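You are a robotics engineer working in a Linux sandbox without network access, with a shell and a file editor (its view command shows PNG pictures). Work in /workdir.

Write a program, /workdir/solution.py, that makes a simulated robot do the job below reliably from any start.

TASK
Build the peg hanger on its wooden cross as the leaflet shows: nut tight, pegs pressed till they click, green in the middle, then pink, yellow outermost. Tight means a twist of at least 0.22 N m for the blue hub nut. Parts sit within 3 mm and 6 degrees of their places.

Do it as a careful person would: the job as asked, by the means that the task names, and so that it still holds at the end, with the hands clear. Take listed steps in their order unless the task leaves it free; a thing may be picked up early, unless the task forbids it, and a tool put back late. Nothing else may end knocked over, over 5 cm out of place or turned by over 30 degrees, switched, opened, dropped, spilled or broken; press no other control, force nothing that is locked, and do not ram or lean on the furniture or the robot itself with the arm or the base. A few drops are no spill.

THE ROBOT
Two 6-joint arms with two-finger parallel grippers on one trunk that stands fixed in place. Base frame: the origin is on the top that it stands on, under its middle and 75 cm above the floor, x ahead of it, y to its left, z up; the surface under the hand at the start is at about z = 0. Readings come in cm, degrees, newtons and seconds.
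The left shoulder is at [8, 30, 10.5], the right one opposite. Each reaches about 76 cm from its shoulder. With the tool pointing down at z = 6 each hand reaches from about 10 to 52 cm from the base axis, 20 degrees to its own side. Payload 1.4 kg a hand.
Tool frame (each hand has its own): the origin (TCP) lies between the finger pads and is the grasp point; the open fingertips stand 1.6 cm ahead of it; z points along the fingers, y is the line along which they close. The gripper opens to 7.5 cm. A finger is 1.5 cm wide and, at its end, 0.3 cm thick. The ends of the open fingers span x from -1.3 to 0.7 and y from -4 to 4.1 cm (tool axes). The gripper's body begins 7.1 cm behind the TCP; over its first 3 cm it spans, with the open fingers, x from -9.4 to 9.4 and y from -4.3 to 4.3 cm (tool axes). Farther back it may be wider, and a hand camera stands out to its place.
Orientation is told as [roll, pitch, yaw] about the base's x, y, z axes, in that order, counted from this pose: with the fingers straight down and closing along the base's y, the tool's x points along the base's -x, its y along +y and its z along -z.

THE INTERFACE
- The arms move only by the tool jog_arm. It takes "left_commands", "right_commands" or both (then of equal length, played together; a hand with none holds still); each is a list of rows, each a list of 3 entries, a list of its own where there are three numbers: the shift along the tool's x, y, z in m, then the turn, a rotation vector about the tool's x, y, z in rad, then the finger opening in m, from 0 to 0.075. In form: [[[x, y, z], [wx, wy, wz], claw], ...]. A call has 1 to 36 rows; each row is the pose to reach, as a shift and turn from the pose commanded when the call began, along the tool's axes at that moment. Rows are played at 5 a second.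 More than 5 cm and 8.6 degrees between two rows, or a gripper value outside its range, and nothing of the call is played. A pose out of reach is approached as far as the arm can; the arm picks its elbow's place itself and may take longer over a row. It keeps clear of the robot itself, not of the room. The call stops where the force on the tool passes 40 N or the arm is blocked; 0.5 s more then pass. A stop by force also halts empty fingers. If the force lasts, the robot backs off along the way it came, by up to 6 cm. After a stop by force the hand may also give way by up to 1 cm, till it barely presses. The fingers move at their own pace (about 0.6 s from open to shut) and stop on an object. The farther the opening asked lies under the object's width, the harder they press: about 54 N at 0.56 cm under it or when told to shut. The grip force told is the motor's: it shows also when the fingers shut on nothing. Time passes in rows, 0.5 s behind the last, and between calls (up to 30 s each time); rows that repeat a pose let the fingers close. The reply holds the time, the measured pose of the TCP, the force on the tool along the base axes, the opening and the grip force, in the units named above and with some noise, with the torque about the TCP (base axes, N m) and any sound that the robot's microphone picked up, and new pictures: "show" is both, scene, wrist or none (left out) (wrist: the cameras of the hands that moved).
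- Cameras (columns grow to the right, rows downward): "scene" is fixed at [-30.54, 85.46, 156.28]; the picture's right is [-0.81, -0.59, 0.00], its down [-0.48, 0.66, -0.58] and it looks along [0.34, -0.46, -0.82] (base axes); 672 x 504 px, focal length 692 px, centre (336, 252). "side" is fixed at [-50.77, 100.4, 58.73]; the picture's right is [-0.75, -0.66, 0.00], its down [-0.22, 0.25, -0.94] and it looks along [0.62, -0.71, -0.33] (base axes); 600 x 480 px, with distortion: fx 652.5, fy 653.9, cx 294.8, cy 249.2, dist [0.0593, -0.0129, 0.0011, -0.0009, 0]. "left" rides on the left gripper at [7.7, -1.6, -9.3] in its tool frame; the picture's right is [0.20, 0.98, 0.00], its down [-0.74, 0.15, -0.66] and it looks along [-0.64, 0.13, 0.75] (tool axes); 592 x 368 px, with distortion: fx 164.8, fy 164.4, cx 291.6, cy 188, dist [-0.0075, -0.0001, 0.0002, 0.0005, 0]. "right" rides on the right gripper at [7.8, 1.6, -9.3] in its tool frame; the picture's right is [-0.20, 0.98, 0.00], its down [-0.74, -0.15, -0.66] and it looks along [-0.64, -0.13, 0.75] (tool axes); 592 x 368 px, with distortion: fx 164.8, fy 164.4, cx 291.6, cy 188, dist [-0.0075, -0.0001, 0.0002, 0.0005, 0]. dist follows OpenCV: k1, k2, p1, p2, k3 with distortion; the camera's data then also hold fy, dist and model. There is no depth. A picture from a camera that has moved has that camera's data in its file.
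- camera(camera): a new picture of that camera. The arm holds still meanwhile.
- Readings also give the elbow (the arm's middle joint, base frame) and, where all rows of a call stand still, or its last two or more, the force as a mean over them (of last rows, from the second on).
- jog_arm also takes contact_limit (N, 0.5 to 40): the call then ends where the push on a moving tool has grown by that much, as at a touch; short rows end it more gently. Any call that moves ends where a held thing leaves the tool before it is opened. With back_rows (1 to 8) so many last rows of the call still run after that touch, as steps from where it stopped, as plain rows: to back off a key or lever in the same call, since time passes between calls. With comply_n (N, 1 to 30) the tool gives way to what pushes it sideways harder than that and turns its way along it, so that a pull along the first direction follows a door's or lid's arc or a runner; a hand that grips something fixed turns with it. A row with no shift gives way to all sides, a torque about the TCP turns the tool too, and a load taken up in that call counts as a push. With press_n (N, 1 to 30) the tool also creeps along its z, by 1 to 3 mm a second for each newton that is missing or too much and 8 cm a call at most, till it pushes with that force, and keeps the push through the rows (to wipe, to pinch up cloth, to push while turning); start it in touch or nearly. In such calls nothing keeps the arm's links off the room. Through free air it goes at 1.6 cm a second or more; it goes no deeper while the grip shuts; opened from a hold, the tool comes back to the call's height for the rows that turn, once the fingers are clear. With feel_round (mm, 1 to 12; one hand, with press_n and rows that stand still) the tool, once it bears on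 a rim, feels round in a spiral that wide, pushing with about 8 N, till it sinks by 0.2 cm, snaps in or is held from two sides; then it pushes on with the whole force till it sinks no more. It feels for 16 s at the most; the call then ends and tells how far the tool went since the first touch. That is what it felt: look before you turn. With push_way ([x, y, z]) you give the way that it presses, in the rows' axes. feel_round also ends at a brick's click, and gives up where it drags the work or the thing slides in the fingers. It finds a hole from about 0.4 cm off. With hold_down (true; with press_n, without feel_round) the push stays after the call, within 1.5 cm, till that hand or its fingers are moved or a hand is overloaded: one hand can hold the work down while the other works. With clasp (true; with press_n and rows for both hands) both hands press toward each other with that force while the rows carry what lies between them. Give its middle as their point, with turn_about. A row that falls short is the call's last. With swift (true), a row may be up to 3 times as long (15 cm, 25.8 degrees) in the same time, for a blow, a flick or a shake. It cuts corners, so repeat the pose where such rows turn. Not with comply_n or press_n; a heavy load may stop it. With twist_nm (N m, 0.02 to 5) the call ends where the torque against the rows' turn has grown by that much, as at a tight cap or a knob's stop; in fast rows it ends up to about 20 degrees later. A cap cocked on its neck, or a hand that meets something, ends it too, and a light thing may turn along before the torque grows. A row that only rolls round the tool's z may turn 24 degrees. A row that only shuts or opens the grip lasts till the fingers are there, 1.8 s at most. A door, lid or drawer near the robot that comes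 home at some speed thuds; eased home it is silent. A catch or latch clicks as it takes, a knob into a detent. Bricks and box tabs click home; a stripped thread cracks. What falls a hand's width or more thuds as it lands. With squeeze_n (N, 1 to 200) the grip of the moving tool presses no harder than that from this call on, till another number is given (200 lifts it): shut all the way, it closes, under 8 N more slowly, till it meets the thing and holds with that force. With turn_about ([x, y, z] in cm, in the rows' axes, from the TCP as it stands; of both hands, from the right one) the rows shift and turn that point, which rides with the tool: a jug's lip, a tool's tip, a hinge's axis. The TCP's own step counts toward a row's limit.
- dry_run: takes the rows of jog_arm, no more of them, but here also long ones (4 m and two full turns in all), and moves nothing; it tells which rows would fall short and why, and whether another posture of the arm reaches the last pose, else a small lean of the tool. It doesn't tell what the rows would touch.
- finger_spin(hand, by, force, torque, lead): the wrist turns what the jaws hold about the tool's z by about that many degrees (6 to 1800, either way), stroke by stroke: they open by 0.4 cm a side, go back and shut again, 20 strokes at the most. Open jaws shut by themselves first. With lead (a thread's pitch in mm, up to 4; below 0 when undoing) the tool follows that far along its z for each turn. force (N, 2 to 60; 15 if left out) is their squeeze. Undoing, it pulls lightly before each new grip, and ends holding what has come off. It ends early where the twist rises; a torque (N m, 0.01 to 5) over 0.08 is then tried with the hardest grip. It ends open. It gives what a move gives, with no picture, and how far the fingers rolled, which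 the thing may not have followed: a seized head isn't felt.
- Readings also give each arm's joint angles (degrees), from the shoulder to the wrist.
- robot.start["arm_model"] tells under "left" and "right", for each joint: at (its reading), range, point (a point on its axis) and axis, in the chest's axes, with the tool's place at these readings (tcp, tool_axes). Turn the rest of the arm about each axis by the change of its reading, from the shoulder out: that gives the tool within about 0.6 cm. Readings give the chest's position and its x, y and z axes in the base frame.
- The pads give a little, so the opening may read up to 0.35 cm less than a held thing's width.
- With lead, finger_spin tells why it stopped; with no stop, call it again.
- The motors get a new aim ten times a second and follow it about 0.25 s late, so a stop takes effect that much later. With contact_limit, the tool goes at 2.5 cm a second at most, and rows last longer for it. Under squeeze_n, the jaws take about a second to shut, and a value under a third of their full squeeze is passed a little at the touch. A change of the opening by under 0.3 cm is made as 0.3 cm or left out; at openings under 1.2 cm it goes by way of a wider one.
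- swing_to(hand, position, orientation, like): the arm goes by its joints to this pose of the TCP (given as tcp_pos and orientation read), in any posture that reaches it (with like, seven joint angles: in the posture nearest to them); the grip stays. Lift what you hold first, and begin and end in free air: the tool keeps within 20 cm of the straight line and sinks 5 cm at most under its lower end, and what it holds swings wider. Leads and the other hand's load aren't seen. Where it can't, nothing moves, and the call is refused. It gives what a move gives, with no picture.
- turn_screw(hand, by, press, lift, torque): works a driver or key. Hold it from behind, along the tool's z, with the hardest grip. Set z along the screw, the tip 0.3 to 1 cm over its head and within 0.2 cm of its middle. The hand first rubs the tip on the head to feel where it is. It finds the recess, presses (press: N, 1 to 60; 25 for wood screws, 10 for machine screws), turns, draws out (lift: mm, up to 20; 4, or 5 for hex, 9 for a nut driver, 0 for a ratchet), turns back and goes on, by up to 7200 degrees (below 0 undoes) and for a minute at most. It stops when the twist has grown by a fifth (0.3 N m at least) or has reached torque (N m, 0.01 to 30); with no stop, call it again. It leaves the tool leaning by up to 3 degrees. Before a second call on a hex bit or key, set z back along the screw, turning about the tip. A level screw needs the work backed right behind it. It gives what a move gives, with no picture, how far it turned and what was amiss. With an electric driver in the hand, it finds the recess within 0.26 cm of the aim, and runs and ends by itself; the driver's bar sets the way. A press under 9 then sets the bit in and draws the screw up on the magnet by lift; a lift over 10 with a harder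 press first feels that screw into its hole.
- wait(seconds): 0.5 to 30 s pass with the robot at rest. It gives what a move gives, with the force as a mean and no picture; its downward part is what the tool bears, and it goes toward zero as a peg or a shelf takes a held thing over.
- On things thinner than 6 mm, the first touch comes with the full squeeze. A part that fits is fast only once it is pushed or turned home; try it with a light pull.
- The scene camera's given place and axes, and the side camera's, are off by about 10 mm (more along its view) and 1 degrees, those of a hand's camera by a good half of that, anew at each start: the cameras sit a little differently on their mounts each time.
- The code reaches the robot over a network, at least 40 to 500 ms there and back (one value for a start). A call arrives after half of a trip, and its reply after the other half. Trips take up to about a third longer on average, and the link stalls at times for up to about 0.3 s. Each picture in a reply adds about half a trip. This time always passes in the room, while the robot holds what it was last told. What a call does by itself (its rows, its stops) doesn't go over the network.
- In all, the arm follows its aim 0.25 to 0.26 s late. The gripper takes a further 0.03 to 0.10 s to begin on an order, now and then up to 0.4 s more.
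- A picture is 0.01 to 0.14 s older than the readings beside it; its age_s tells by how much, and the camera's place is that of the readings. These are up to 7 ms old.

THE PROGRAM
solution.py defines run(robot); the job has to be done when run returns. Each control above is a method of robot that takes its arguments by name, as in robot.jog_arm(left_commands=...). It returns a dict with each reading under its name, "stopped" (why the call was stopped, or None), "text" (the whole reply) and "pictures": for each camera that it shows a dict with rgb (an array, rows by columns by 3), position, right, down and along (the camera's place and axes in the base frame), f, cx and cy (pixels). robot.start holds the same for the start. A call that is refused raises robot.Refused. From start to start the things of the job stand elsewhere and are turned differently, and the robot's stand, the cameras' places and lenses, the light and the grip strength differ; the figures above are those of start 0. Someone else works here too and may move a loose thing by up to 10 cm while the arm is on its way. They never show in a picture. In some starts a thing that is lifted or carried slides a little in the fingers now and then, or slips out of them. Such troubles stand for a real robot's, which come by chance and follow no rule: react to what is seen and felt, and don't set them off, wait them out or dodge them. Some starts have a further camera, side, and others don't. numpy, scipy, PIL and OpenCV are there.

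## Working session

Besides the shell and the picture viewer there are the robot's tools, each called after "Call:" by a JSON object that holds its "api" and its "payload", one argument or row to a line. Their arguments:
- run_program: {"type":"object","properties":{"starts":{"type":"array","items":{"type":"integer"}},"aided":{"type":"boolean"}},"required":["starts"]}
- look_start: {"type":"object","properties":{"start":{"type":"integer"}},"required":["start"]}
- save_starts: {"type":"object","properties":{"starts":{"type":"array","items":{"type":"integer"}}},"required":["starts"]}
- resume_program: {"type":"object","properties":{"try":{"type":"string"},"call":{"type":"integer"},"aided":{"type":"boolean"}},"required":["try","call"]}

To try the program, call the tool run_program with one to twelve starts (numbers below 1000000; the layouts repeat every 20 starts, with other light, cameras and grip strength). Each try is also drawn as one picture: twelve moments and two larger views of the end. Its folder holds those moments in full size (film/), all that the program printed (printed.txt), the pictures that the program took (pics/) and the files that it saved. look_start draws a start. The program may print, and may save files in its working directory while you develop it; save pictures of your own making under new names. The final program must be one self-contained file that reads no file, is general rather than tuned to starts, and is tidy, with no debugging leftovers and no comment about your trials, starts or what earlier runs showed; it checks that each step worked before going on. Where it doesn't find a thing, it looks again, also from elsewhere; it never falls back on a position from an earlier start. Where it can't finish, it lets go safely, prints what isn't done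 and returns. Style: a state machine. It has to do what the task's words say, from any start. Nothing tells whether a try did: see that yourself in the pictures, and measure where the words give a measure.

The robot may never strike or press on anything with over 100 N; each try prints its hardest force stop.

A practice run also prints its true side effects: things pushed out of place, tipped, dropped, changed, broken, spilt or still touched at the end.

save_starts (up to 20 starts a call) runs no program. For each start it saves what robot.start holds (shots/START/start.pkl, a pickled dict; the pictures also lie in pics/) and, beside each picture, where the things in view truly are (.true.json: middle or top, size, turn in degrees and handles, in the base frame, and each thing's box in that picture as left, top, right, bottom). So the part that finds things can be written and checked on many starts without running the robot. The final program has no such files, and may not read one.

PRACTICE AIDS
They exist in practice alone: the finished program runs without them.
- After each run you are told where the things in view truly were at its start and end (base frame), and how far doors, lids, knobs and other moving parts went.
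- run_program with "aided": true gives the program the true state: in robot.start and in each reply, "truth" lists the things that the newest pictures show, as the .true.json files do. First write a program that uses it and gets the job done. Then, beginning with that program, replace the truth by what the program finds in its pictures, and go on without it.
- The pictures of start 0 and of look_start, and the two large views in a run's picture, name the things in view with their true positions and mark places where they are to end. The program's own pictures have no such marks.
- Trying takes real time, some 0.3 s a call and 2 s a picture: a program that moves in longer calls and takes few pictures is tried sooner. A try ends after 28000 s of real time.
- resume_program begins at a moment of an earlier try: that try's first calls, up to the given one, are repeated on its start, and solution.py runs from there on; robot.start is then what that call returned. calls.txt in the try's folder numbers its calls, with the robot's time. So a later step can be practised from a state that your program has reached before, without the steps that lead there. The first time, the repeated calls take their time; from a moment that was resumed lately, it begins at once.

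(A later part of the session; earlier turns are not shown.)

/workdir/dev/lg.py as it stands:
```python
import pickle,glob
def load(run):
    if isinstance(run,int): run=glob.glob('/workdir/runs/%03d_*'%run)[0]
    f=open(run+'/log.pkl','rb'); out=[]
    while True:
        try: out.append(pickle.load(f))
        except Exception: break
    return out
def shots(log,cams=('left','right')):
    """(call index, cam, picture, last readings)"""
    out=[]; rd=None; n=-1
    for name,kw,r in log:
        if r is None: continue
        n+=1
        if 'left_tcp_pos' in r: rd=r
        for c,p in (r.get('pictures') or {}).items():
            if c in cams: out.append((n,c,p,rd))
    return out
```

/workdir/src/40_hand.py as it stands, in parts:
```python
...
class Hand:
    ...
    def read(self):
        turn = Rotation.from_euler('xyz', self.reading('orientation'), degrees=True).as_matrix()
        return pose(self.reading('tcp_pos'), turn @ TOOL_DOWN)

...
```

```bash
cd /workdir && ls -la --time-style=full-iso runs/008_start0 runs/008_start7 runs/008_start9 | cut -c30-; sed -n '/^TAKE nut/,/^TAKE green/p' runs/008_start0/printed.txt | grep -v -E "   look|over|near|lift|grip off" | cut -c1-190
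```

```text
  4096 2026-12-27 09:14:41.163129612 +0000 .
  4096 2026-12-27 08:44:22.787211274 +0000 ..
  6961 1970-01-01 00:00:00.000000000 +0000 calls.txt
  4096 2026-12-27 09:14:40.995129620 +0000 film
349260 1970-01-01 00:00:00.000000000 +0000 film.png
854170 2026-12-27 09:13:49.051131953 +0000 log.pkl
 12288 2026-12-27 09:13:40.700880311 +0000 pics
 56470 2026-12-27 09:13:49.071131952 +0000 printed.txt
 65317 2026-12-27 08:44:22.119985544 +0000 solution.py



 4096 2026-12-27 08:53:04.211187857 +0000 .
 4096 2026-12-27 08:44:22.787211274 +0000 ..
 1546 1970-01-01 00:00:00.000000000 +0000 calls.txt
 4096 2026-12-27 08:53:04.151187860 +0000 film
75205 1970-01-01 00:00:00.000000000 +0000 film.png
76825 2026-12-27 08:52:44.591188738 +0000 log.pkl
 4096 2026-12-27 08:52:34.620329160 +0000 pics
12268 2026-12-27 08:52:34.679189183 +0000 printed.txt
65317 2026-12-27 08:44:22.799558668 +0000 solution.py



 4096 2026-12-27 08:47:00.923204172 +0000 .
 4096 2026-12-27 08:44:22.787211274 +0000 ..
  436 1970-01-01 00:00:00.000000000 +0000 calls.txt
 4096 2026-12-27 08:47:00.887204174 +0000 film
00972 1970-01-01 00:00:00.000000000 +0000 film.png
77488 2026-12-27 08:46:17.063206142 +0000 log.pkl
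 4096 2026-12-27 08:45:56.426689684 +0000 pics
 5231 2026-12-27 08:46:19.027206053 +0000 printed.txt
65317 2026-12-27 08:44:17.519211510 +0000 solution.py
TAKE nut left cost 1.4 grasp [-0.05 -0.29  2.27] [ 0.03  0.17 -0.98] seat [0.  0.  9.5]
   part sup 1.00 hits 69 [ 0.03  0.03 -0.06] [ 4.5 -0.7  1.4] truth [ 4.2 41.8  1.5] yaw -36.0 tilt 0 | est [ 4.22 41.71  1.44] yaw 1.4 tilt 4.6
   at 97 t 178.1 err [-0.01  0.03  0.05] ang 0.4 F [-0.9, 0.1, -0.1] M [-0.01, 0.01, 0.02] w 5.59 0.1  []
   part sup 0.85 hits 73 [ 0.03 -0.14  0.  ] [-0.5 -0.2  0. ] truth [ 4.2 41.8  1.5] yaw -36.0 tilt 0 | est [ 4.25 41.59  1.43] yaw 1.4 tilt 4.1
   shut 98 t 180.2 err [-0.07 -0.24  0.02] ang 0.2 F [0.5, 0.1, 2.5] M [0.01, 0.07, -0.01] w 3.24 53.7  []
   inhand2 sup 0.74 hits 73 [ 0.16  0.01 -0.15] [ 0.34 -1.44 -0.05] truth [-0.2  0.  14.1] yaw 3.0 tilt 4 | est [-0.32  0.12 14.1 ] yaw 39.8 tilt 2.0
   down 2.1 103 t 189.4 err [-0.14  0.12  0.05] ang 0.5 F [-0.3, 0.3, -1.0] M [0.01, -0.04, 0.0] w 3.21 53.9  []
   down 1.6 104 t 190.6 err [ 0.05 -0.03  0.19] ang 0.2 F [0.9, -0.8, 0.7] M [-0.01, 0.06, 0.03] w 3.21 53.6  []
   down 1.5 105 t 191.6 err [ 0.07 -0.02  0.08] ang 0.2 F [0.8, -1.4, 0.7] M [0.01, 0.04, 0.01] w 3.21 53.7  []
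   inhand2 sup 0.85 hits 79 [-0.06 -0.01  0.04] [-0.04 -1.29  0.  ] truth [ 0.1 -0.2 12.5] yaw 3.0 tilt 2 | est [ 0.02 -0.19 12.57] yaw 39.8 tilt 1.0
      part [ 0.04 -0.21  1.57]
   put 107 t 194.4 err [-0.03  0.02  1.06] ang 0.6 F [0.4, -1.1, 3.4] M [0.2, 0.04, 0.03] w 3.24 54.0  []
   inhand2 sup 0.77 hits 76 [ 0.05 -0.01 -0.02] [ 0.06 -0.98  0.01] truth [ 0.   0.  12.1] yaw 3.0 tilt 1 | est [-0.06  0.03 12.09] yaw 39.8 tilt 1.6
      part [-0.02  0.01  1.09]
stroke -312.0 -492.0
   at 112 t 202.5 err [-0.03  0.01  0.02] ang 0.4 F [2.1, -1.8, 0.8] M [0.01, 0.06, -0.04] w 4.62 0.1  []
   part sup 0.85 hits 52 [ 0.03 -0.03 -0.21] [-0. -0.  0.] truth [ 0.  -0.1 12. ] yaw 3.0 tilt 0 | est [ 0.03 -0.03 11.87] yaw 0.0 tilt 0.0
[('nut', [35.0, 3.9, 12.0], 3.0), ('hub', [35.0, 3.9, 5.9], -90.0)]
   shut 113 t 205.2 err [ 0.09  0.09 -0.2 ] ang 0.6 F [-1.0, 0.9, -0.6] M [-0.02, 0.03, 0.0] w 3.27 11.2  []
   turn 115 t 212.9 err [-0.08 -0.07 -0.17] ang 0.5 F [-5.6, 3.2, -4.3] M [-0.09, -0.18, 0.07] w 3.27 10.9  []
[('nut', [35.0, 3.9, 11.9], -174.0), ('hub', [35.0, 4.0, 5.9], -93.0)]
turned 176.15680137497364 176.15680137497364 z 10.463511190143224
   at 119 t 218.4 err [ 0.05 -0.07  0.17] ang 0.3 F [0.9, 0.7, 1.2] M [0.03, 0.01, -0.01] w 4.56 0.0  []
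   part sup 0.78 hits 40 [ 0.    0.02 -0.18] [-0.  0. -0.] truth [ 0.  -0.1 11.9] yaw -174.0 tilt 0 | est [ 0.03 -0.01 11.79] yaw 0.0 tilt 0.1
[('nut', [35.0, 3.9, 11.9], -174.0), ('hub', [35.0, 3.9, 5.9], -93.0)]
   shut 120 t 220.6 err [-0.01 -0.03 -0.05] ang 0.4 F [0.3, -0.9, -0.5] M [-0.01, 0.04, -0.01] w 3.29 11.8  []
   turn 122 t 227.3 err [-0.04  0.07 -0.05] ang 0.1 F [-4.0, 1.8, 0.1] M [0.0, -0.03, 0.05] w 3.29 11.9  []
[('nut', [35.0, 4.0, 11.8], 10.0), ('hub', [35.0, 3.9, 5.9], -93.0)]
turned 175.8643581425989 352.0211595175725 z 10.341383163655308
   at 126 t 233.0 err [0.08 0.02 0.07] ang 0.3 F [-2.1, 1.5, -0.1] M [-0.05, 0.05, -0.04] w 4.59 0.1  []
   part sup 0.80 hits 44 [-0.03 -0.02 -0.14] [-0. -0. -0.] truth [ 0.  -0.1 11.8] yaw 10.0 tilt 0 | est [ 0.   -0.02 11.7 ] yaw 0.0 tilt 0.1
[('nut', [35.0, 3.9, 11.8], 10.0), ('hub', [35.0, 3.9, 5.9], -93.0)]
   shut 127 t 235.4 err [ 0.08  0.03 -0.06] ang 0.4 F [0.4, 0.6, 0.8] M [-0.01, 0.01, -0.02] w 3.32 12.2  []
   turn 129 t 243.4 err [-0.08 -0.05 -0.02] ang 0.2 F [1.4, -0.4, 0.9] M [-0.03, -0.15, 0.06] w 3.32 12.1  []
[('nut', [35.0, 3.9, 11.7], -167.0), ('hub', [35.0, 3.9, 5.9], -93.0)]
turned 176.20629210575322 528.2274516233258 z 10.219017683026314
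   at 133 t 249.1 err [-0.06 -0.04  0.14] ang 0.2 F [-2.5, 1.4, 0.0] M [-0.01, 0.02, -0.02] w 4.62 0.1  []
   part sup 0.82 hits 41 [-0.02 -0.03 -0.09] [-0. -0. -0.] truth [ 0.  -0.1 11.7] yaw -167.0 tilt 0 | est [-0.02 -0.06 11.63] yaw 0.0 tilt 0.1
[('nut', [35.0, 3.9, 11.7], -167.0), ('hub', [35.0, 3.9, 5.9], -93.0)]
   shut 134 t 251.4 err [ 0.04  0.   -0.05] ang 0.5 F [0.2, 0.8, 0.5] M [-0.03, -0.02, -0.02] w 3.35 11.9  []
   turn 136 t 259.1 err [-0.05 -0.05 -0.04] ang 0.1 F [0.1, -1.6, 0.0] M [0.07, -0.09, 0.05] w 3.35 11.7  []
[('nut', [35.0, 3.9, 11.6], 17.0), ('hub', [35.0, 3.9, 5.9], -93.0)]
turned 175.9922247996251 704.2196764229509 z 10.096800860248797
   at 140 t 264.8 err [ 0.15 -0.04 -0.01] ang 0.4 F [0.2, 0.7, 0.8] M [0.01, -0.01, 0.0] w 4.62 0.1  []
   part sup 0.81 hits 38 [ 0.01  0.   -0.07] [-0. -0. -0.] truth [ 0.  -0.1 11.6] yaw 17.0 tilt 0 | est [-0.02 -0.05 11.52] yaw -0.0 tilt 0.1
[('nut', [35.0, 3.9, 11.6], 17.0), ('hub', [35.0, 3.9, 5.9], -93.0)]
   shut 141 t 267.1 err [ 0.02  0.01 -0.07] ang 0.4 F [-1.3, 1.6, -0.4] M [-0.02, -0.06, -0.06] w 3.35 10.6  []
   turn 143 t 274.7 err [-0.08 -0.06 -0.02] ang 0.2 F [-1.9, -0.3, 0.9] M [0.01, -0.01, 0.07] w 3.35 10.6  []
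[('nut', [35.0, 3.9, 11.5], -159.0), ('hub', [35.0, 3.9, 5.9], -93.0)]
turned 176.20782164809683 880.4274980710477 z 9.974434317437618
   at 147 t 280.4 err [ 0.15  0.05 -0.01] ang 0.4 F [3.2, -2.8, 3.0] M [0.03, 0.04, 0.04] w 4.56 0.1  []
   part sup 0.80 hits 39 [-0.01 -0.01 -0.07] [ 0. -0.  0.] truth [ 0.  -0.1 11.5] yaw -159.0 tilt 0 | est [-0.03 -0.06 11.41] yaw 0.0 tilt 0.1
[('nut', [35.0, 3.9, 11.5], -159.0), ('hub', [35.0, 3.9, 5.9], -93.0)]
   shut 148 t 282.5 err [-0.04 -0.11 -0.11] ang 0.3 F [0.7, 0.2, 0.3] M [0.02, -0.03, -0.03] w 3.35 13.9  []
   turn 150 t 290.0 err [-0.01  0.03 -0.08] ang 0.5 F [-3.6, 1.8, -2.3] M [-0.06, -0.12, 0.08] w 3.35 14.0  []
[('nut', [35.0, 3.9, 11.4], 25.0), ('hub', [35.0, 3.9, 5.9], -93.0)]
turned 176.30324076113203 1056.7307388321797 z 9.852001511353498
   at 154 t 295.7 err [-0.01 -0.08 -0.08] ang 0.4 F [2.6, -0.6, 0.7] M [0.01, 0.05, 0.02] w 4.62 0.1  []
   part sup 0.83 hits 45 [ 0.04 -0.02 -0.02] [-0.  0. -0.] truth [ 0.  -0.1 11.4] yaw 25.0 tilt 0 | est [ 0.01 -0.09 11.33] yaw -0.0 tilt 0.1
[('nut', [35.0, 3.9, 11.4], 25.0), ('hub', [35.0, 3.9, 5.9], -93.0)]
   shut 155 t 298.0 err [ 0.11  0.08 -0.06] ang 0.4 F [1.3, -0.7, 1.3] M [0.06, 0.11, 0.03] w 3.32 9.4  []
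   turn 157 t 304.9 err [-0.19 -0.1  -0.05] ang 0.5 F [-4.2, 0.9, 0.0] M [-0.01, 0.0, 0.04] w 3.32 9.1  []
[('nut', [35.0, 3.9, 11.3], -151.0), ('hub', [35.0, 3.9, 5.9], -93.0)]
turned 175.92597800468474 1232.6567168368645 z 9.729830693294689
   at 161 t 310.5 err [ 0.   -0.05 -0.02] ang 0.3 F [2.1, -0.3, 0.1] M [0.01, 0.01, 0.04] w 4.62 0.1  []
   part sup 0.78 hits 43 [-0.   -0.01  0.  ] [ 0.  0. -0.] truth [ 0.  -0.1 11.3] yaw -150.0 tilt 0 | est [ 0.01 -0.1  11.23] yaw -0.0 tilt 0.1
[('nut', [35.0, 3.9, 11.3], -150.0), ('hub', [35.0, 3.9, 5.9], -93.0)]
   shut 162 t 312.9 err [ 0.07 -0.04 -0.05] ang 0.4 F [0.4, -1.3, 1.0] M [-0.02, -0.01, -0.03] w 3.27 14.8  []
   turn 164 t 319.6 err [-0.12 -0.09 -0.02] ang 0.2 F [-4.2, 2.1, 0.4] M [-0.1, -0.03, 0.03] w 3.27 14.8  []
[('nut', [35.0, 3.9, 11.2], 34.0), ('hub', [35.0, 3.9, 5.9], -93.0)]
turned 176.20922029129153 1408.865937128156 z 9.607463179203513
   at 168 t 325.3 err [ 0.09 -0.01 -0.02] ang 0.4 F [1.4, -2.0, 2.9] M [-0.03, 0.04, 0.0] w 4.56 0.2  []
   part sup 0.86 hits 42 [ 0.01 -0.01  0.03] [ 0.  0. -0.] truth [ 0.  -0.1 11.2] yaw 34.0 tilt 0 | est [ 0.02 -0.11 11.14] yaw -0.0 tilt 0.1
[('nut', [35.0, 3.9, 11.2], 34.0), ('hub', [35.0, 3.9, 5.9], -93.0)]
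   shut 169 t 327.5 err [ 0.05 -0.03 -0.02] ang 0.3 F [0.0, -0.7, 0.4] M [0.0, 0.07, 0.0] w 3.27 10.2  []
   turn 171 t 334.4 err [-0.05 -0.01 -0.03] ang 0.3 F [-4.4, 2.1, 0.3] M [-0.05, -0.13, 0.08] w 3.27 10.8  []
[('nut', [35.0, 3.9, 11.1], -143.0), ('hub', [35.0, 3.9, 5.9], -93.0)]
turned 176.26501242752542 1585.1309495556814 z 9.485056920573287
   at 175 t 340.1 err [ 0.   -0.08  0.04] ang 0.3 F [0.9, -0.3, 0.4] M [0.02, 0.02, -0.03] w 4.56 0.1  []
   part sup 0.94 hits 49 [-0.    0.06  0.03] [-0.  0. -0.] truth [ 0.  -0.1 11.1] yaw -136.0 tilt 0 | est [ 0.02 -0.05 11.01] yaw -0.0 tilt 0.1
[('nut', [35.0, 3.9, 11.1], -136.0), ('hub', [35.0, 3.9, 5.9], -93.0)]
   shut 176 t 342.3 err [0.06 0.02 0.01] ang 0.4 F [-0.2, -0.5, 1.8] M [0.02, -0.01, 0.04] w 3.35 13.5  []
   turn 178 t 348.7 err [-0.14 -0.11  0.03] ang 0.5 F [0.5, -0.3, 1.6] M [-0.1, -0.12, 0.09] w 3.35 13.0  []
[('nut', [35.0, 3.9, 11.0], 47.0), ('hub', [35.0, 3.9, 5.9], -93.0)]
turned 176.40411966282272 1761.535069218504 z 9.362554059696327
   at 182 t 354.4 err [ 0.02 -0.05  0.06] ang 0.3 F [-0.7, 1.6, -1.4] M [0.0, -0.02, -0.02] w 4.62 0.0  []
   part sup 0.93 hits 43 [0.02 0.06 0.03] [-0.  0. -0.] truth [ 0.  -0.1 11. ] yaw 59.0 tilt 0 | est [ 0.04  0.01 10.89] yaw -0.0 tilt 0.1
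[('nut', [35.0, 3.9, 11.0], 59.0), ('hub', [35.0, 3.9, 5.9], -93.0)]
   shut 183 t 357.0 err [ 0.06 -0.04  0.06] ang 0.5 F [1.2, -0.9, 0.9] M [-0.06, -0.04, -0.01] w 3.32 9.4  []
   turn 185 t 365.0 err [-0.07 -0.01  0.05] ang 0.4 F [-3.6, 1.2, -0.1] M [0.06, -0.07, 0.06] w 3.29 8.4  []
[('nut', [35.0, 3.9, 10.9], -116.0), ('hub', [35.0, 3.9, 5.9], -93.0)]
turned 175.95543921175093 1937.490508430255 z 9.240362782465944
   at 189 t 370.5 err [ 0.07 -0.01  0.27] ang 0.3 F [2.4, -1.5, 1.4] M [0.02, 0.0, -0.02] w 4.59 0.0  []
   part sup 0.89 hits 31 [0.   0.02 0.04] [-0. -0.  0.] truth [ 0.  -0.1 10.9] yaw -79.0 tilt 0 | est [ 0.04  0.04 10.78] yaw -0.0 tilt 0.1
[('nut', [35.0, 3.9, 10.9], -79.0), ('hub', [35.0, 3.9, 5.9], -93.0)]
   shut 190 t 372.7 err [0.07 0.03 0.07] ang 0.1 F [-1.3, 0.9, 0.5] M [0.02, 0.05, -0.02] w 3.32 10.4  []
   turn 192 t 380.5 err [-0.19 -0.18  0.14] ang 18.3 F [1.9, -0.4, 1.5] M [0.02, -0.02, -0.08] w 3.35 11.3 stopped in row 4 (left hand): the torque grew by the amount  []
[('nut', [35.0, 3.9, 10.9], 131.0), ('hub', [35.0, 3.9, 5.9], -89.0)]
turned 157.6776249173246 2095.1681333475794 z 9.130864431828913
arm 0.87 truth [ 0.2 -7.2  9.3] yaw -87.0 tilt 0 | est [ 0.23 -7.21  9.28] yaw -86.6 tilt 0.1
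arm 0.85 truth [-0.3  7.1  9.3] yaw 93.0 tilt 0 | est [-0.33  7.14  9.28] yaw 93.5 tilt 0.2
arm 0.71 truth [7.1 0.3 9.3] yaw 4.0 tilt 0 | est [7.12 0.33 9.27] yaw 4.5 tilt 0.1
arm 0.73 truth [-7.2 -0.5  9.3] yaw -175.0 tilt 0 | est [-7.15 -0.41  9.3 ] yaw -175.4 tilt 0.1
nut 0.88 truth [ 0.  -0.1 10.9] yaw 131.0 tilt 0 | est [-0.01 -0.02 10.85] yaw -0.0 tilt 0.0
watch [-1.57 25.61  6.72] 69
TAKE green peg right cost 1.2 grasp [ 0.54 -0.    3.97] [-0.45  0.   -0.89] seat [-0.01 -0.02 11.55]
```

```bash
cd /workdir && sed -n '/^TAKE nut/,$p' runs/008_start7/printed.txt | grep -v -E "   look" | cut -c1-190 | head -42
```

```text
TAKE nut left cost 1.8 grasp [0.19 0.33 2.29] [-0.13 -0.22 -0.97] seat [0.  0.  9.5]
   part sup 0.76 hits 54 [ 0.16 -0.34 -0.39] [ -0.1 -11.5  -0.5] truth [-14.2  20.6   2.1] yaw -157.0 tilt 13 | est [-14.34  20.27   1.68] yaw -0.5 tilt 11.5
   over 7 t 32.7 err [-0.1  -0.08 -0.03] ang 0.2 F [0.0, 0.9, -0.6] M [0.0, 0.02, 0.04] w 5.61 0.0  []
   near 8 t 34.2 err [-0.06 -0.03  0.13] ang 0.5 F [-0.7, -0.4, 0.7] M [0.03, 0.09, 0.04] w 5.61 0.0  []
   at 9 t 35.5 err [ 0.01 -0.02  0.09] ang 0.4 F [0.1, 0.0, 1.9] M [0.04, 0.06, -0.06] w 5.61 0.1  []
   part sup 0.58 hits 49 [-0.22  0.11  0.27] [-1.3 -0.8  0. ] truth [-14.5  20.8   2.4] yaw -157.0 tilt 21 | est [-14.63  20.42   1.9 ] yaw -0.5 tilt 12.4
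   shut 10 t 37.9 err [-0.08 -0.1   0.37] ang 0.3 F [-2.6, -1.4, 5.9] M [0.12, -0.09, 0.08] w 4.65 57.2  []
   grip offset [ 0.   -0.36  0.11] [-1.5 -0.1  0. ]
   lift1 11 t 39.4  F [1.0, -0.6, -1.3] M [-0.04, -0.03, -0.01] w 4.62 58.2  []
   lift2 12 t 40.7  F [-0.5, -0.2, -1.4] M [-0.01, -0.01, 0.02] w 4.62 58.1  []
   hover 13 t 45.6 err [0.21 0.07 0.5 ] ang 0.7 F [-0.9, 1.6, -1.8] M [0.02, 0.0, -0.02] w 4.62 57.8  []
   inhand2 sup 0.39 hits 42 [-0.22 -0.07  0.01] [ 0.   -1.72  0.02] truth [-0.5  0.  14.9] yaw -56.0 tilt 14 | est [ 0.49 -0.1  14.33] yaw 100.2 tilt 2.4
   down 2.1 15 t 48.6 err [ 0.11  0.04 -0.08] ang 0.3 F [0.0, 0.9, 0.5] M [0.01, 0.01, -0.06] w 4.62 58.0  []
   down 1.6 16 t 49.9 err [ 0.03  0.06 -0.31] ang 0.4 F [1.5, -1.6, 0.4] M [0.03, 0.01, 0.0] w 4.62 58.1  []
   down 1.5 17 t 50.9 err [-0.04 -0.03 -0.05] ang 0.4 F [-0.8, 1.0, -1.2] M [0.0, 0.0, -0.03] w 4.62 57.9  []
   inhand2 sup 0.27 hits 20 [-0.13 -0.06 -0.12] [ 0.09 -0.84  0.  ] truth [-0.9 -0.1 13.1] yaw -56.0 tilt 14 | est [ 0.01 -0.12 12.6 ] yaw 99.8 tilt 0.5
      part [-0.04  0.    1.44]
   put 19 t 54.5 err [-0.05 -0.13  0.83] ang 0.3 F [1.2, -1.4, 0.5] M [-0.01, 0.0, -0.01] w 4.62 57.9  []
   inhand2 sup 0.43 hits 30 [-0.35 -0.07  0.08] [ 0.13 -0.98 -0.01] truth [-1.  -0.3 12.4] yaw -56.0 tilt 14 | est [ 0.18 -0.45 11.83] yaw 99.7 tilt 1.2
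      part [-0.05 -0.16  0.81]
stroke -332.0 -476.0
   at 24 t 64.0 err [-0.13  0.28  0.1 ] ang 0.8 F [-1.5, 1.8, 0.4] M [0.07, 0.09, 0.02] w 4.65 0.4  []
   part sup 0.16 hits 6 [0.01 0.02 0.17] [ 0. -0.  0.] truth [-2.2  0.4 11.3] yaw -70.0 tilt 44 | est [ 0.01  0.02 11.97] yaw 0.0 tilt 0.0
[('nut', [32.8, -0.6, 11.3], -70.0), ('hub', [35.0, -1.0, 5.9], -90.0)]
   shut 25 t 66.3 err [-0.24  0.4   0.01] ang 1.3 F [-2.1, 3.2, 0.4] M [-0.03, 0.04, 0.0] w 3.53 10.9  []
   turn 26 t 69.0 err [-0.25 -0.2  -0.39] ang 126.4 F [0.5, 0.0, 0.7] M [0.04, 0.03, -0.03] w 1.58 15.0 stopped in row 3 (left hand): the held thing left the tool;  []
[('nut', [32.1, 0.5, 11.2], -153.0), ('hub', [35.1, -1.1, 5.9], -90.0)]
turned 17.59504736560831 17.59504736560831 z 10.294011535576633
   at 29 t 72.9 err [-0.04  0.07 -0.02] ang 0.3 F [1.1, -0.8, 0.3] M [0.02, 0.01, -0.01] w 4.59 0.1  []
   part sup 0.00 hits 0 [-0.  0. -0.] [ 0.  0. -0.] truth [-3.5  2.2 10.8] yaw 152.0 tilt 102 | est [-0.    0.   11.79] yaw -0.0 tilt 0.0
[('nut', [31.5, 1.2, 10.8], 152.0), ('hub', [35.1, -1.1, 5.9], -90.0)]
   shut 30 t 77.0 err [-0.02  0.04 -0.08] ang 0.5 F [0.4, -0.8, 0.3] M [0.0, 0.02, -0.01] w 0.0 38.6  []
   turn 31 t 82.2 err [ 0.    0.08 -0.04] ang 0.5 F [-1.0, 0.6, -1.9] M [0.01, -0.02, 0.05] w 0.0 38.5  []
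[('nut', [27.3, -5.8, 2.1], -4.0), ('hub', [35.0, -1.0, 5.9], -90.0)]
turned 143.6387122016727 161.233759567281 z 10.194262429881027
   at 34 t 87.9 err [ 0.02 -0.09  0.05] ang 0.2 F [0.9, -1.5, 0.2] M [-0.01, 0.04, -0.03] w 4.56 0.2  []
   part sup 0.12 hits 4 [-0.06  0.02 -0.24] [ 0.  0. -0.] truth [-7.7 -4.8  2.1] yaw -4.0 tilt 146 | est [-0.06  0.02 11.45] yaw -0.0 tilt 0.0
[('nut', [27.3, -5.8, 2.1], -4.0), ('hub', [35.0, -1.0, 5.9], -90.0)]
   shut 35 t 92.1 err [ 0.04 -0.06  0.02] ang 0.3 F [1.2, -0.5, 0.4] M [0.02, 0.0, -0.01] w 0.0 45.2  []
   turn 36 t 97.3 err [-0.17 -0.07  0.12] ang 0.5 F [2.5, -2.5, 2.4] M [0.01, 0.0, 0.05] w 0.0 44.6  []
[('nut', [27.3, -5.8, 2.1], -4.0), ('hub', [35.0, -1.0, 5.9], -90.0)]
turned 143.82625977691896 305.0600193442 z 10.094383082813723
```

```bash
cd /workdir && sed -n '/^TAKE green/,$p' runs/008_start0/printed.txt | grep -E "TAKE|put|push|part \[|open|inhand|part sup" | sed -e 's/ang /a/; s/w 1.* [0-9.]*  / /' | cut -c1-175 | awk '!/part sup/||p{print} {p=/open/}' | head -130
```

```text
TAKE green peg right cost 1.2 grasp [ 0.54 -0.    3.97] [-0.45  0.   -0.89] seat [-0.01 -0.02 11.55]
   inhand2 sup 0.73 hits 36 [-0.05  0.01  0.01] [-0.02 -0.32 -0.03] truth [ 0.1 -0.1 17.1] yaw -89.0 tilt 0 | est [ 0.03 -0.2  17.15] yaw -89.9 tilt 0.8
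   inhand2 sup 0.86 hits 49 [ 0.03 -0.03  0.01] [-0.16 -0.51  0.1 ] truth [ 0.   0.1 15.3] yaw -89.0 tilt 1 | est [ 0.08 -0.02 15.43] yaw -90.1 tilt 0.5
      part [0.07 0.02 0.78]
   put 217 t 431.6 err [ 0.03 -0.02  0.67] a0.9 F [1.2, 0.5, 4.5] M [-0.04, 0.01, 0.02]  []
   inhand2 sup 0.83 hits 44 [ 0.   -0.01  0.03] [-0.03 -0.37  0.04] truth [ 0.   0.  15.3] yaw -89.0 tilt 0 | est [ 0.02 -0.04 15.37] yaw -90.3 tilt 1.2
      part [0.04 0.05 0.72]
   push 5 220 t 434.4 err [-0.05 -0.12 -0.81] a1.1 F [1.4, 0.7, 5.4] M [0.12, 0.07, 0.01]  ['heard: snap']
      part [-0.03 -0.15 -0.1 ] dq [-0.15  1.16  0.01  2.08 -0.22  0.09] tau [-0.28 -2.22 -1.9  -0.65  0.15 -0.04]
   push 0 221 t 436.0 err [-0.06 -0.05 -0.72] a1.0 F [-0.9, -1.8, -1.5] M [0.05, 0.0, 0.0]  []
      part [-0.04 -0.07 -0.01] dq [-0.22 -0.43 -0.78  0.3   0.52  0.  ] tau [-0.22  0.5   0.76  0.49 -0.09  0.04]
   inhand2 sup 0.78 hits 50 [0.01 0.   0.01] [-0.07  0.06  0.02] truth [ 0.   0.  14.6] yaw -89.0 tilt 1 | est [-0.04 -0.12 14.62] yaw -90.2 tilt 0.1
   open 224 t 438.1  F [0.2, 1.0, 0.5] M [-0.03, -0.01, -0.02] w 2.62 0.0  []
   part sup 0.99 hits 68 [-0.    0.04  0.  ] [ 0.  -0.5 -0.4] truth [ 0.  -0.1 14.6] yaw -89.0 tilt 0 | est [ 0.   -0.09 14.62] yaw -90.7 tilt 0.4
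TAKE pink peg right cost 1.0 grasp [ 0.5  -0.    4.06] [-0.31  0.   -0.95] seat [ 0.21 -6.86  9.48]
   inhand2 sup 0.98 hits 58 [-0.08  0.01  0.05] [ 0.43  0.14 -0.14] truth [ 0.2 -6.7 14.5] yaw -87.0 tilt 1 | est [ 0.24 -6.86 14.61] yaw -86.7 tilt 0.9
   inhand2 sup 0.95 hits 52 [-0.01 -0.01  0.01] [ 0.27  0.5  -0.09] truth [ 0.2 -6.8 13.7] yaw -86.0 tilt 2 | est [ 0.17 -6.89 13.73] yaw -86.6 tilt 0.7
      part [-0.02 -0.07  1.14]
   put 239 t 462.3 err [-0.18  0.06  0.68] a0.9 F [1.5, 1.4, 6.2] M [-0.02, -0.01, 0.0]  []
   inhand2 sup 0.92 hits 44 [-0.03 -0.01  0.03] [ 0.13 -0.25 -0.01] truth [ 0.1 -6.7 13.2] yaw -86.0 tilt 1 | est [ 0.1  -6.81 13.26] yaw -86.6 tilt 1.1
      part [-0.05  0.07  0.68]
   push 5 242 t 465.1 err [ 0.04 -0.12 -0.78] a0.9 F [0.0, 0.3, 5.9] M [0.12, -0.01, -0.01]  ['heard: snap']
      part [-0.06 -0.08 -0.1 ] dq [ 0.25  0.84 -0.01  1.42 -0.6   0.06] tau [ 0.05 -2.27 -1.72 -0.24  0.18  0.01]
   push 0 243 t 466.6 err [ 0.1  -0.14 -0.71] a0.7 F [-0.4, -0.9, 1.3] M [0.01, 0.01, 0.01]  []
      part [ 0.01 -0.09 -0.03] dq [ 0.32 -0.47 -0.91  0.64 -0.21  0.11] tau [-0.15 -0.51 -0.16  0.19 -0.04  0.01]
   inhand2 sup 0.96 hits 43 [ 0.02  0.02 -0.02] [-0.12  0.19  0.04] truth [ 0.1 -6.8 12.5] yaw -86.0 tilt 1 | est [ 0.12 -6.94 12.55] yaw -86.7 tilt 0.2
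   open 246 t 469.0  F [-0.4, -0.3, -0.9] M [-0.02, -0.02, 0.03] w 2.62 0.1  []
   part sup 0.97 hits 66 [ 0.05 -0.12  0.03] [-1.5 -0.2  1.6] truth [ 0.1 -6.9 12.5] yaw -86.0 tilt 0 | est [ 0.08 -6.98 12.58] yaw -85.1 tilt 1.3
TAKE pink peg right cost 1.6 grasp [ 0.54 -0.    3.97] [-0.45  0.   -0.89] seat [-0.31  6.79  9.48]
   inhand2 sup 0.80 hits 88 [ 0.07  0.02 -0.09] [0.08 0.32 0.05] truth [-0.3  6.7 15. ] yaw -86.0 tilt 1 | est [-0.33  6.55 15.03] yaw -86.7 tilt 0.8
   inhand2 sup 0.74 hits 66 [-0.05  0.06  0.12] [-0.02 -0.69  0.08] truth [-0.4  7.  13.4] yaw -86.0 tilt 0 | est [-0.48  6.94 13.42] yaw -86.6 tilt 0.3
      part [-0.18  0.16  0.84]
   put 261 t 496.3 err [-0.15  0.05  0.7 ] a1.5 F [1.6, 1.9, 4.0] M [-0.06, 0.03, -0.01]  []
   inhand2 sup 0.79 hits 69 [-0.01  0.02 -0.04] [ 0.06 -0.57  0.  ] truth [-0.5  6.9 13.4] yaw -86.0 tilt 1 | est [-0.52  6.89 13.38] yaw -86.6 tilt 2.0
      part [-0.17  0.2   0.81]
   push 5 264 t 499.1 err [-0.01 -0.05 -0.13] a0.4 F [-0.9, -1.2, 4.8] M [0.0, 0.01, -0.01]  []
      part [-0.18  0.12  0.68] dq [-0.05  1.5   1.25  1.59 -0.58  0.04] tau [-0.02 -2.31 -1.2   0.07  0.13  0.05]
   push 10 265 t 500.7 err [ 0.02 -0.1  -0.23] a0.6 F [-0.2, -0.1, 10.9] M [0.01, 0.0, 0.01]  []
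      part [-0.15  0.06  0.58] dq [ 0.    3.09  2.38  3.34 -1.37  0.21] tau [ 0.   -5.16 -3.26 -0.6   0.29 -0.  ]
   push 14 266 t 502.2 err [ 0.05 -0.21 -0.34] a0.9 F [-1.0, -0.9, 12.8] M [0.04, -0.03, -0.01]  []
      part [-0.13 -0.07  0.47] dq [ 0.11  4.21  3.52  4.4  -2.06  0.42] tau [ 0.06 -6.13 -3.67 -0.47  0.36  0.04]
   push 18 267 t 503.7 err [-0.06 -0.25 -0.43] a1.1 F [-0.3, 0.4, 17.9] M [-0.01, -0.03, 0.02]  []
      part [-0.25 -0.12  0.37] dq [ 0.02  5.76  3.9   6.03 -2.62  0.28] tau [ 0.15 -8.42 -5.4  -1.05  0.49 -0.02]
   push 22 268 t 505.3 err [-0.13 -0.32 -0.7 ] a1.7 F [-0.9, -1.6, 19.8] M [0.04, -0.04, 0.0]  []
      part [-0.34 -0.23  0.09] dq [ 0.    6.8   4.84  7.17 -3.23  0.26] tau [-0.21 -9.4  -5.64 -0.7   0.44  0.03]
   push 26 269 t 506.8 err [-0.13 -0.36 -0.92] a1.9 F [0.4, -0.2, 25.7] M [0.04, -0.04, 0.04]  []
      part [-0.34 -0.29 -0.13] dq [ 0.02  8.17  5.25  8.92 -3.83  0.24] tau [ -0.32 -12.1   -7.72  -1.45   0.55  -0.07]
   push 30 270 t 508.4 err [-0.12 -0.36 -1.33] a2.5 F [-1.5, -1.3, 27.1] M [0.15, -0.08, 0.01]  []
      part [-0.36 -0.32 -0.54] dq [-0.    9.02  6.19 10.3  -4.39  0.27] tau [  0.08 -12.92  -7.84  -1.09   0.75   0.03]
   push 0 271 t 511.1 err [ 0.11 -0.02  0.04] a0.2 F [-2.7, -2.6, -0.9] M [0.02, 0.0, 0.0]  []
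      part [-0.05  0.17  0.85] dq [ 0.06 -0.24  0.53 -0.32  0.12  0.24] tau [0.34 0.27 0.87 0.91 0.11 0.12]
   inhand2 sup 0.67 hits 65 [ 0.03 -0.01 -0.02] [0.08 0.11 0.13] truth [-0.4  6.9 13.4] yaw -86.0 tilt 1 | est [-0.41  6.87 13.45] yaw -86.7 tilt 1.9
   open 274 t 513.6  F [-1.6, -1.6, -0.2] M [0.0, 0.05, 0.01] w 2.62 0.0  []
   part sup 0.84 hits 43 [ 0.31  0.19 -0.47] [0.8 3.1 0.5] truth [-0.2  6.7 12.6] yaw -85.0 tilt 0 | est [-0.22  6.41 12.97] yaw -86.1 tilt 5.1
TAKE pink peg right cost 1.3 grasp [ 0.54 -0.    3.97] [-0.45  0.   -0.89] seat [6.77 0.31 9.47]
   inhand2 sup 0.85 hits 76 [ 0.06 -0.03 -0.1 ] [-0.02 -0.41  0.02] truth [ 6.4  0.4 15. ] yaw -174.0 tilt 2 | est [ 6.39  0.43 15.08] yaw -175.1 tilt 0.8
   inhand2 sup 0.88 hits 59 [ 0.05  0.04 -0.02] [-0.02 -0.4  -0.01] truth [ 6.6  0.4 13.3] yaw -175.0 tilt 1 | est [ 6.54  0.46 13.4 ] yaw -175.3 tilt 0.4
      part [-0.23  0.13  0.83]
   put 290 t 541.9 err [-0.14  0.04  0.05] a0.4 F [2.0, 2.6, 4.0] M [-0.06, 0.07, -0.01]  []
   inhand2 sup 0.86 hits 56 [0.05 0.02 0.02] [-0.09 -0.48  0.04] truth [ 6.7  0.2 12.6] yaw -175.0 tilt 1 | est [ 6.64  0.35 12.64] yaw -175.3 tilt 0.7
      part [-0.09  0.04  0.07]
   push 5 293 t 544.7 err [-0.05  0.02 -0.1 ] a0.2 F [0.9, 1.3, 6.7] M [-0.03, 0.03, 0.0]  []
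      part [-0.16  0.06 -0.03] dq [ 0.03  1.73  0.81  1.73  0.48 -0.03] tau [ 0.12 -3.05 -2.2  -0.67 -0.09  0.04]
   push 10 294 t 546.3 err [-0.14  0.06 -0.23] a0.3 F [0.4, 0.5, 11.4] M [0.01, 0.01, 0.03]  []
      part [-0.25  0.1  -0.17] dq [-0.05  3.51  1.46  3.53  1.18 -0.26] tau [ 0.01 -5.31 -3.47 -0.73 -0.2  -0.  ]
   push 14 295 t 547.8 err [-0.14  0.03 -0.33] a0.7 F [-0.5, 0.2, 14.3] M [-0.01, -0.06, -0.02]  []
      part [-0.28  0.05 -0.27] dq [ 0.02  4.3   3.15  4.08  1.62 -0.19] tau [ 0.15 -6.72 -4.18 -0.68 -0.27  0.02]
   push 18 296 t 549.3 err [-0.25 -0.06 -0.52] a1.3 F [-2.0, -0.9, 15.8] M [0.0, -0.04, 0.0]  ['heard: snap']
      part [-0.42 -0.06 -0.47] dq [ 0.07  5.49  3.95  5.05  2.   -0.15] tau [ 0.29 -7.44 -4.27 -0.28 -0.23 -0.04]
   push 0 297 t 551.5 err [ 0.03 -0.03  0.03] a0.4 F [-2.5, -3.3, -2.3] M [0.02, -0.06, 0.0]  []
      part [-0.08  0.02  0.1 ] dq [ 0.17 -0.23  0.52 -0.4  -0.33 -0.07] tau [-0.3   0.9   1.31  1.03 -0.08 -0.13]
   inhand2 sup 0.88 hits 53 [-0.03 -0.   -0.03] [-0.03 -0.36  0.01] truth [ 6.7  0.2 12.6] yaw -175.0 tilt 1 | est [ 6.63  0.29 12.67] yaw -175.5 tilt 0.9
   open 300 t 553.9  F [-2.5, -2.2, -0.2] M [0.01, 0.02, 0.0] w 2.62 0.2  []
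   part sup 0.73 hits 24 [-0.01 -0.03 -0.02] [-0.2 -0.2 -0.6] truth [ 6.8  0.2 12.5] yaw -175.0 tilt 0 | est [ 6.65  0.31 12.64] yaw -176.0 tilt 0.8
TAKE pink peg right cost 1.0 grasp [ 0.5  -0.    4.06] [-0.31  0.   -0.95] seat [-6.8  -0.39  9.5 ]
   inhand2 sup 0.89 hits 51 [ 0.01 -0.02 -0.02] [ 0.23  0.38 -0.07] truth [-6.7 -0.8 14.6] yaw 5.0 tilt 1 | est [-6.71 -0.74 14.64] yaw 4.4 tilt 0.3
   inhand2 sup 0.86 hits 36 [ 0.01 -0.01  0.01] [ 0.05 -0.14 -0.  ] truth [-6.9 -0.3 13.3] yaw 6.0 tilt 0 | est [-6.91 -0.26 13.34] yaw 4.8 tilt 0.4
      part [-0.13  0.11  0.74]
   put 317 t 591.8 err [-0.05 -0.06  0.14] a0.4 F [0.8, 0.4, 0.2] M [-0.04, 0.03, 0.0]  []
   inhand2 sup 0.86 hits 50 [ 0.01  0.01 -0.01] [0.09 0.74 0.01] truth [-6.9 -0.4 12.7] yaw 6.0 tilt 1 | est [-6.87 -0.44 12.74] yaw 4.7 tilt 0.3
      part [-0.09 -0.05  0.15]
   push 5 320 t 594.7 err [ 0.06 -0.04 -0.22] a0.2 F [0.7, 1.1, 7.0] M [-0.05, -0.01, -0.05]  []
      part [-0.03 -0.1  -0.07] dq [0.14 1.31 0.54 0.95 0.07 0.17] tau [-0.08 -2.58 -2.12 -0.41 -0.07  0.08]
   push 10 321 t 596.2 err [ 0.   -0.04 -0.27] a0.2 F [-0.9, 0.6, 11.3] M [-0.03, 0.04, 0.02]  []
      part [-0.09 -0.11 -0.12] dq [ 0.05  2.67  1.4   1.5   0.31 -0.06] tau [ 0.39 -4.24 -3.   -0.17  0.16  0.01]
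   push 14 322 t 597.8 err [-0.05 -0.02 -0.35] a0.4 F [-1.0, -1.1, 11.9] M [-0.01, 0.02, 0.02]  []
      part [-0.15 -0.09 -0.2 ] dq [ 0.04  3.6   2.24  1.86  0.31 -0.05] tau [ 0.05 -4.54 -2.87  0.16  0.01 -0.06]
   push 18 323 t 599.4 err [-0.05 -0.03 -0.49] a0.5 F [0.2, -0.5, 17.0] M [-0.03, 0.08, 0.0]  ['heard: snap']
      part [-0.17 -0.11 -0.34] dq [ 0.08  4.71  2.66  2.59  0.33 -0.04] tau [-0.26 -6.38 -4.42 -0.16 -0.08 -0.02]
   push 0 324 t 601.5 err [ 0.01 -0.   -0.26] a0.1 F [-1.3, -1.8, -1.7] M [-0.05, 0.12, 0.03]  []
      part [-0.08 -0.05 -0.11] dq [ 0.05  0.01 -0.61  0.52 -0.07 -0.07] tau [ 0.08  0.68  1.02  0.68  0.1  -0.11]
   inhand2 sup 0.81 hits 42 [-0.01 -0.   -0.  ] [0.06 0.05 0.02] truth [-6.8 -0.5 12.5] yaw 5.0 tilt 1 | est [-6.83 -0.47 12.49] yaw 4.5 tilt 0.4
   open 327 t 604.0  F [1.1, 0.5, 0.4] M [0.0, 0.0, -0.01] w 2.59 0.0  []
   part sup 0.98 hits 56 [ 0.03 -0.02  0.02] [-0.6 -0.1 -0.3] truth [-6.8 -0.4 12.5] yaw 5.0 tilt 0 | est [-6.8  -0.45 12.51] yaw 4.3 tilt 0.7
TAKE yellow peg right cost 0.9 grasp [ 0.49 -0.    4.08] [-0.26  0.   -0.97] seat [  0.51 -11.85   9.48]
   inhand2 sup 0.96 hits 53 [ 0.01  0.01 -0.01] [-0.06 -0.06  0.01] truth [  0.6 -12.   14.5] yaw -86.0 tilt 0 | est [  0.56 -12.01  14.57] yaw -86.9 tilt 0.9
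   inhand2 sup 0.96 hits 46 [ 0.   -0.   -0.01] [-0.03 -0.    0.  ] truth [  0.5 -11.8  13.5] yaw -86.0 tilt 1 | est [  0.46 -11.84  13.63] yaw -86.4 tilt 0.2
      part [-0.05  0.01  1.06]
   put 342 t 630.5 err [-0.11 -0.07  0.64] a0.4 F [1.7, 1.5, 6.5] M [-0.01, 0.09, 0.01]  []
   inhand2 sup 0.96 hits 44 [ 0.02 -0.    0.  ] [-0.01  0.26 -0.01] truth [  0.4 -11.8  13.2] yaw -86.0 tilt 1 | est [  0.39 -11.94  13.25] yaw -86.3 tilt 0.3
      part [-0.1  -0.09  0.67]
   push 5 345 t 633.3 err [ 0.04 -0.08 -0.65] a0.7 F [0.1, 0.3, 7.3] M [0.05, 0.02, 0.02]  []
      part [-0.1  -0.2   0.02] dq [ 0.14  0.74  0.15  0.98 -0.08 -0.02] tau [ 0.06 -2.51 -1.96 -0.14  0.09 -0.02]
   push 10 346 t 634.9 err [ 0.04 -0.09 -0.71] a0.8 F [1.1, 0.1, 9.9] M [-0.01, 0.01, 0.01]  []
      part [-0.1  -0.21 -0.04] dq [ 0.12  1.95  1.    1.43 -0.09 -0.03] tau [-0.23 -3.35 -2.76 -0.29 -0.1  -0.05]
   push 14 347 t 636.4 err [ 0.   -0.08 -0.85] a0.9 F [0.2, 0.7, 14.2] M [0.07, -0.01, 0.03]  ['heard: snap']
      part [-0.15 -0.21 -0.18] dq [ 0.13  2.87  1.54  1.86 -0.29  0.01] tau [ 0.14 -4.9  -3.85 -0.29  0.13 -0.04]
   push 0 348 t 638.4 err [ 0.02 -0.02 -0.66] a0.6 F [-0.8, -0.1, 0.2] M [0.15, -0.05, 0.04]  []
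      part [-0.12 -0.12  0.01] dq [ 0.15 -0.37 -0.99  0.81 -0.25  0.07] tau [ 0.18 -0.22 -0.03  0.04  0.16 -0.02]
   inhand2 sup 0.79 hits 42 [0.01 0.01 0.  ] [-0.1 -0.1  0. ] truth [  0.4 -11.8  12.5] yaw -86.0 tilt 1 | est [  0.36 -11.92  12.56] yaw -86.3 tilt 0.3
   open 351 t 640.8  F [-0.4, -1.5, 0.3] M [0.02, 0.01, 0.0] w 2.62 0.2  []
   part sup 0.88 hits 45 [ 0.01 -0.06  0.02] [-0.3  0.2  2.7] truth [  0.4 -11.9  12.5] yaw -86.0 tilt 0 | est [  0.32 -11.95  12.58] yaw -83.6 tilt 0.7
TAKE yellow peg left cost 5.7 grasp [-0.56  0.    3.77] [ 0.74  0.   -0.67] seat [-0.61 11.78  9.47]
```

```bash
cd /workdir && export OMP_NUM_THREADS=1 && python - <<'E'
exec(open('dev/dv.py').read())
log=lg.load('runs/008_start0')
P=[kw for n,kw,r in log if n=='push']
dq=np.radians(np.array([p[1]-p[2] for p in P])); tau=-np.array([p[3] for p in P])
# remove the zero step of each group
groups=[];g=[]
for i,p in enumerate(P):
    g.append(i)
    if p[0]==0: groups.append(g); g=[]
for k in range(6):
    a=np.polyfit(dq[:,k],tau[:,k],1); print(k,a,'r %.2f'%np.corrcoef(dq[:,k],tau[:,k])[0,1],'dq',np.degrees(dq[:,k].std()).round(2),'res',(tau[:,k]-np.polyval(a,dq[:,k])).std().round(2))
E
sed -n '1,/^TAKE nut/p' runs/008_start0/printed.txt | grep -E "put|push|part \[" | cut -c1-150 | head -24
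```

```text
0 [-1.68  0.02] r -0.02 dq 0.13 res 0.19
1 [78.88  0.23] r 0.98 dq 2.36 res 0.58
2 [61.18  1.03] r 0.88 dq 1.78 res 1.0
3 [ 9.67 -0.18] r 0.78 dq 2.44 res 0.33
4 [ 8.09 -0.03] r 0.90 dq 1.38 res 0.09
5 [-7.25  0.02] r -0.35 dq 0.15 res 0.05
      part [-0.01  0.02  1.16]
   put 19 t 45.2 err [-0.02  0.09  0.05] ang 0.3 F [0.7, -0.5, 2.4] M [0.01, 0.03, -0.01] w 1.08 53.9  []
      part [-0.03  0.09  0.06]
   push 5 20 t 46.7 err [-0.07 -0.03 -0.07] ang 0.4 F [-0.3, -0.4, 7.0] M [-0.02, 0.07, 0.04] w 1.08 54.4  []
      part [-0.08  0.06 -0.03] dq [ 0.14  1.92 -0.16  0.64  0.37 -0.  ] tau [-0.16 -2.8  -1.84 -0.08 -0.14 -0.06]
   push 10 21 t 48.2 err [-0.04  0.   -0.21] ang 0.4 F [1.1, -1.5, 11.2] M [0.1, 0.19, 0.01] w 1.08 54.0  []
      part [-0.05  0.1  -0.17] dq [ 0.11  3.23  0.49  0.65  0.83 -0.11] tau [-0.19 -4.35 -3.21 -0.41 -0.13 -0.05]
   push 15 22 t 49.8 err [-0.08 -0.03 -0.29] ang 0.4 F [-0.6, 0.1, 16.0] M [0.07, 0.25, -0.01] w 1.08 53.9  []
      part [-0.09  0.07 -0.25] dq [0.16 4.65 1.11 0.61 1.31 0.06] tau [-0.1  -6.26 -3.93  0.1  -0.15  0.03]
   push 20 23 t 51.3 err [-0.02  0.01 -0.37] ang 0.5 F [-2.3, 2.0, 17.5] M [-0.03, 0.12, 0.0] w 1.08 53.6  []
      part [-0.03  0.12 -0.32] dq [ 0.17  5.63  2.45  0.03  1.59 -0.07] tau [ 0.13 -7.02 -3.9   0.55 -0.05  0.08]
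   push 0 24 t 53.6 err [-0.05 -0.14 -0.08] ang 0.7 F [2.4, -1.6, 2.8] M [0.04, 0.1, 0.0] w 1.08 54.3  []
      part [-0.06 -0.04 -0.05] dq [ 0.26  0.58 -1.12  1.15 -0.19 -0.03] tau [ 0.09 -1.05 -1.31 -0.65  0.   -0.06]
      part [-0.21 -0.09  1.25]
   put 42 t 79.9 err [-0.02  0.15  0.29] ang 0.2 F [1.0, -0.2, 2.5] M [0.22, 0.03, 0.03] w 1.08 54.2  []
      part [-0.04  0.15  0.29]
   push 5 43 t 81.4 err [-0.03  0.07 -0.11] ang 0.5 F [0.9, -1.6, 7.0] M [0.35, -0.01, 0.01] w 1.08 53.8  []
      part [-0.06  0.23  0.15] dq [0.17 1.41 0.53 1.14 0.25 0.09] tau [-0.27 -2.11 -2.05 -0.26  0.19  0.04]
   push 10 44 t 83.0 err [-0.05  0.1  -0.35] ang 0.8 F [0.0, -1.1, 10.8] M [0.13, 0.04, -0.02] w 1.08 53.9  []
      part [-0.08  0.27 -0.11] dq [0.31 2.52 1.17 2.23 0.66 0.21] tau [-0.32 -3.43 -2.84 -0.11 -0.    0.01]
   push 0 45 t 84.7 err [-0.02  0.02 -0.22] ang 0.6 F [0.2, 0.6, 1.4] M [0.1, -0.03, 0.05] w 1.08 53.9  []
      part [-0.04  0.18  0.04] dq [ 0.26  0.15 -0.71  0.72 -0.58  0.19] tau [ 0.26 -0.42 -0.28  0.07  0.22 -0.03]
      part [-0.07 -0.06  1.12]
   put 63 t 114.0 err [-0.12 -0.1  -0.05] ang 0.3 F [1.9, -2.9, 2.3] M [0.05, -0.05, -0.02] w 1.11 54.4  []
```

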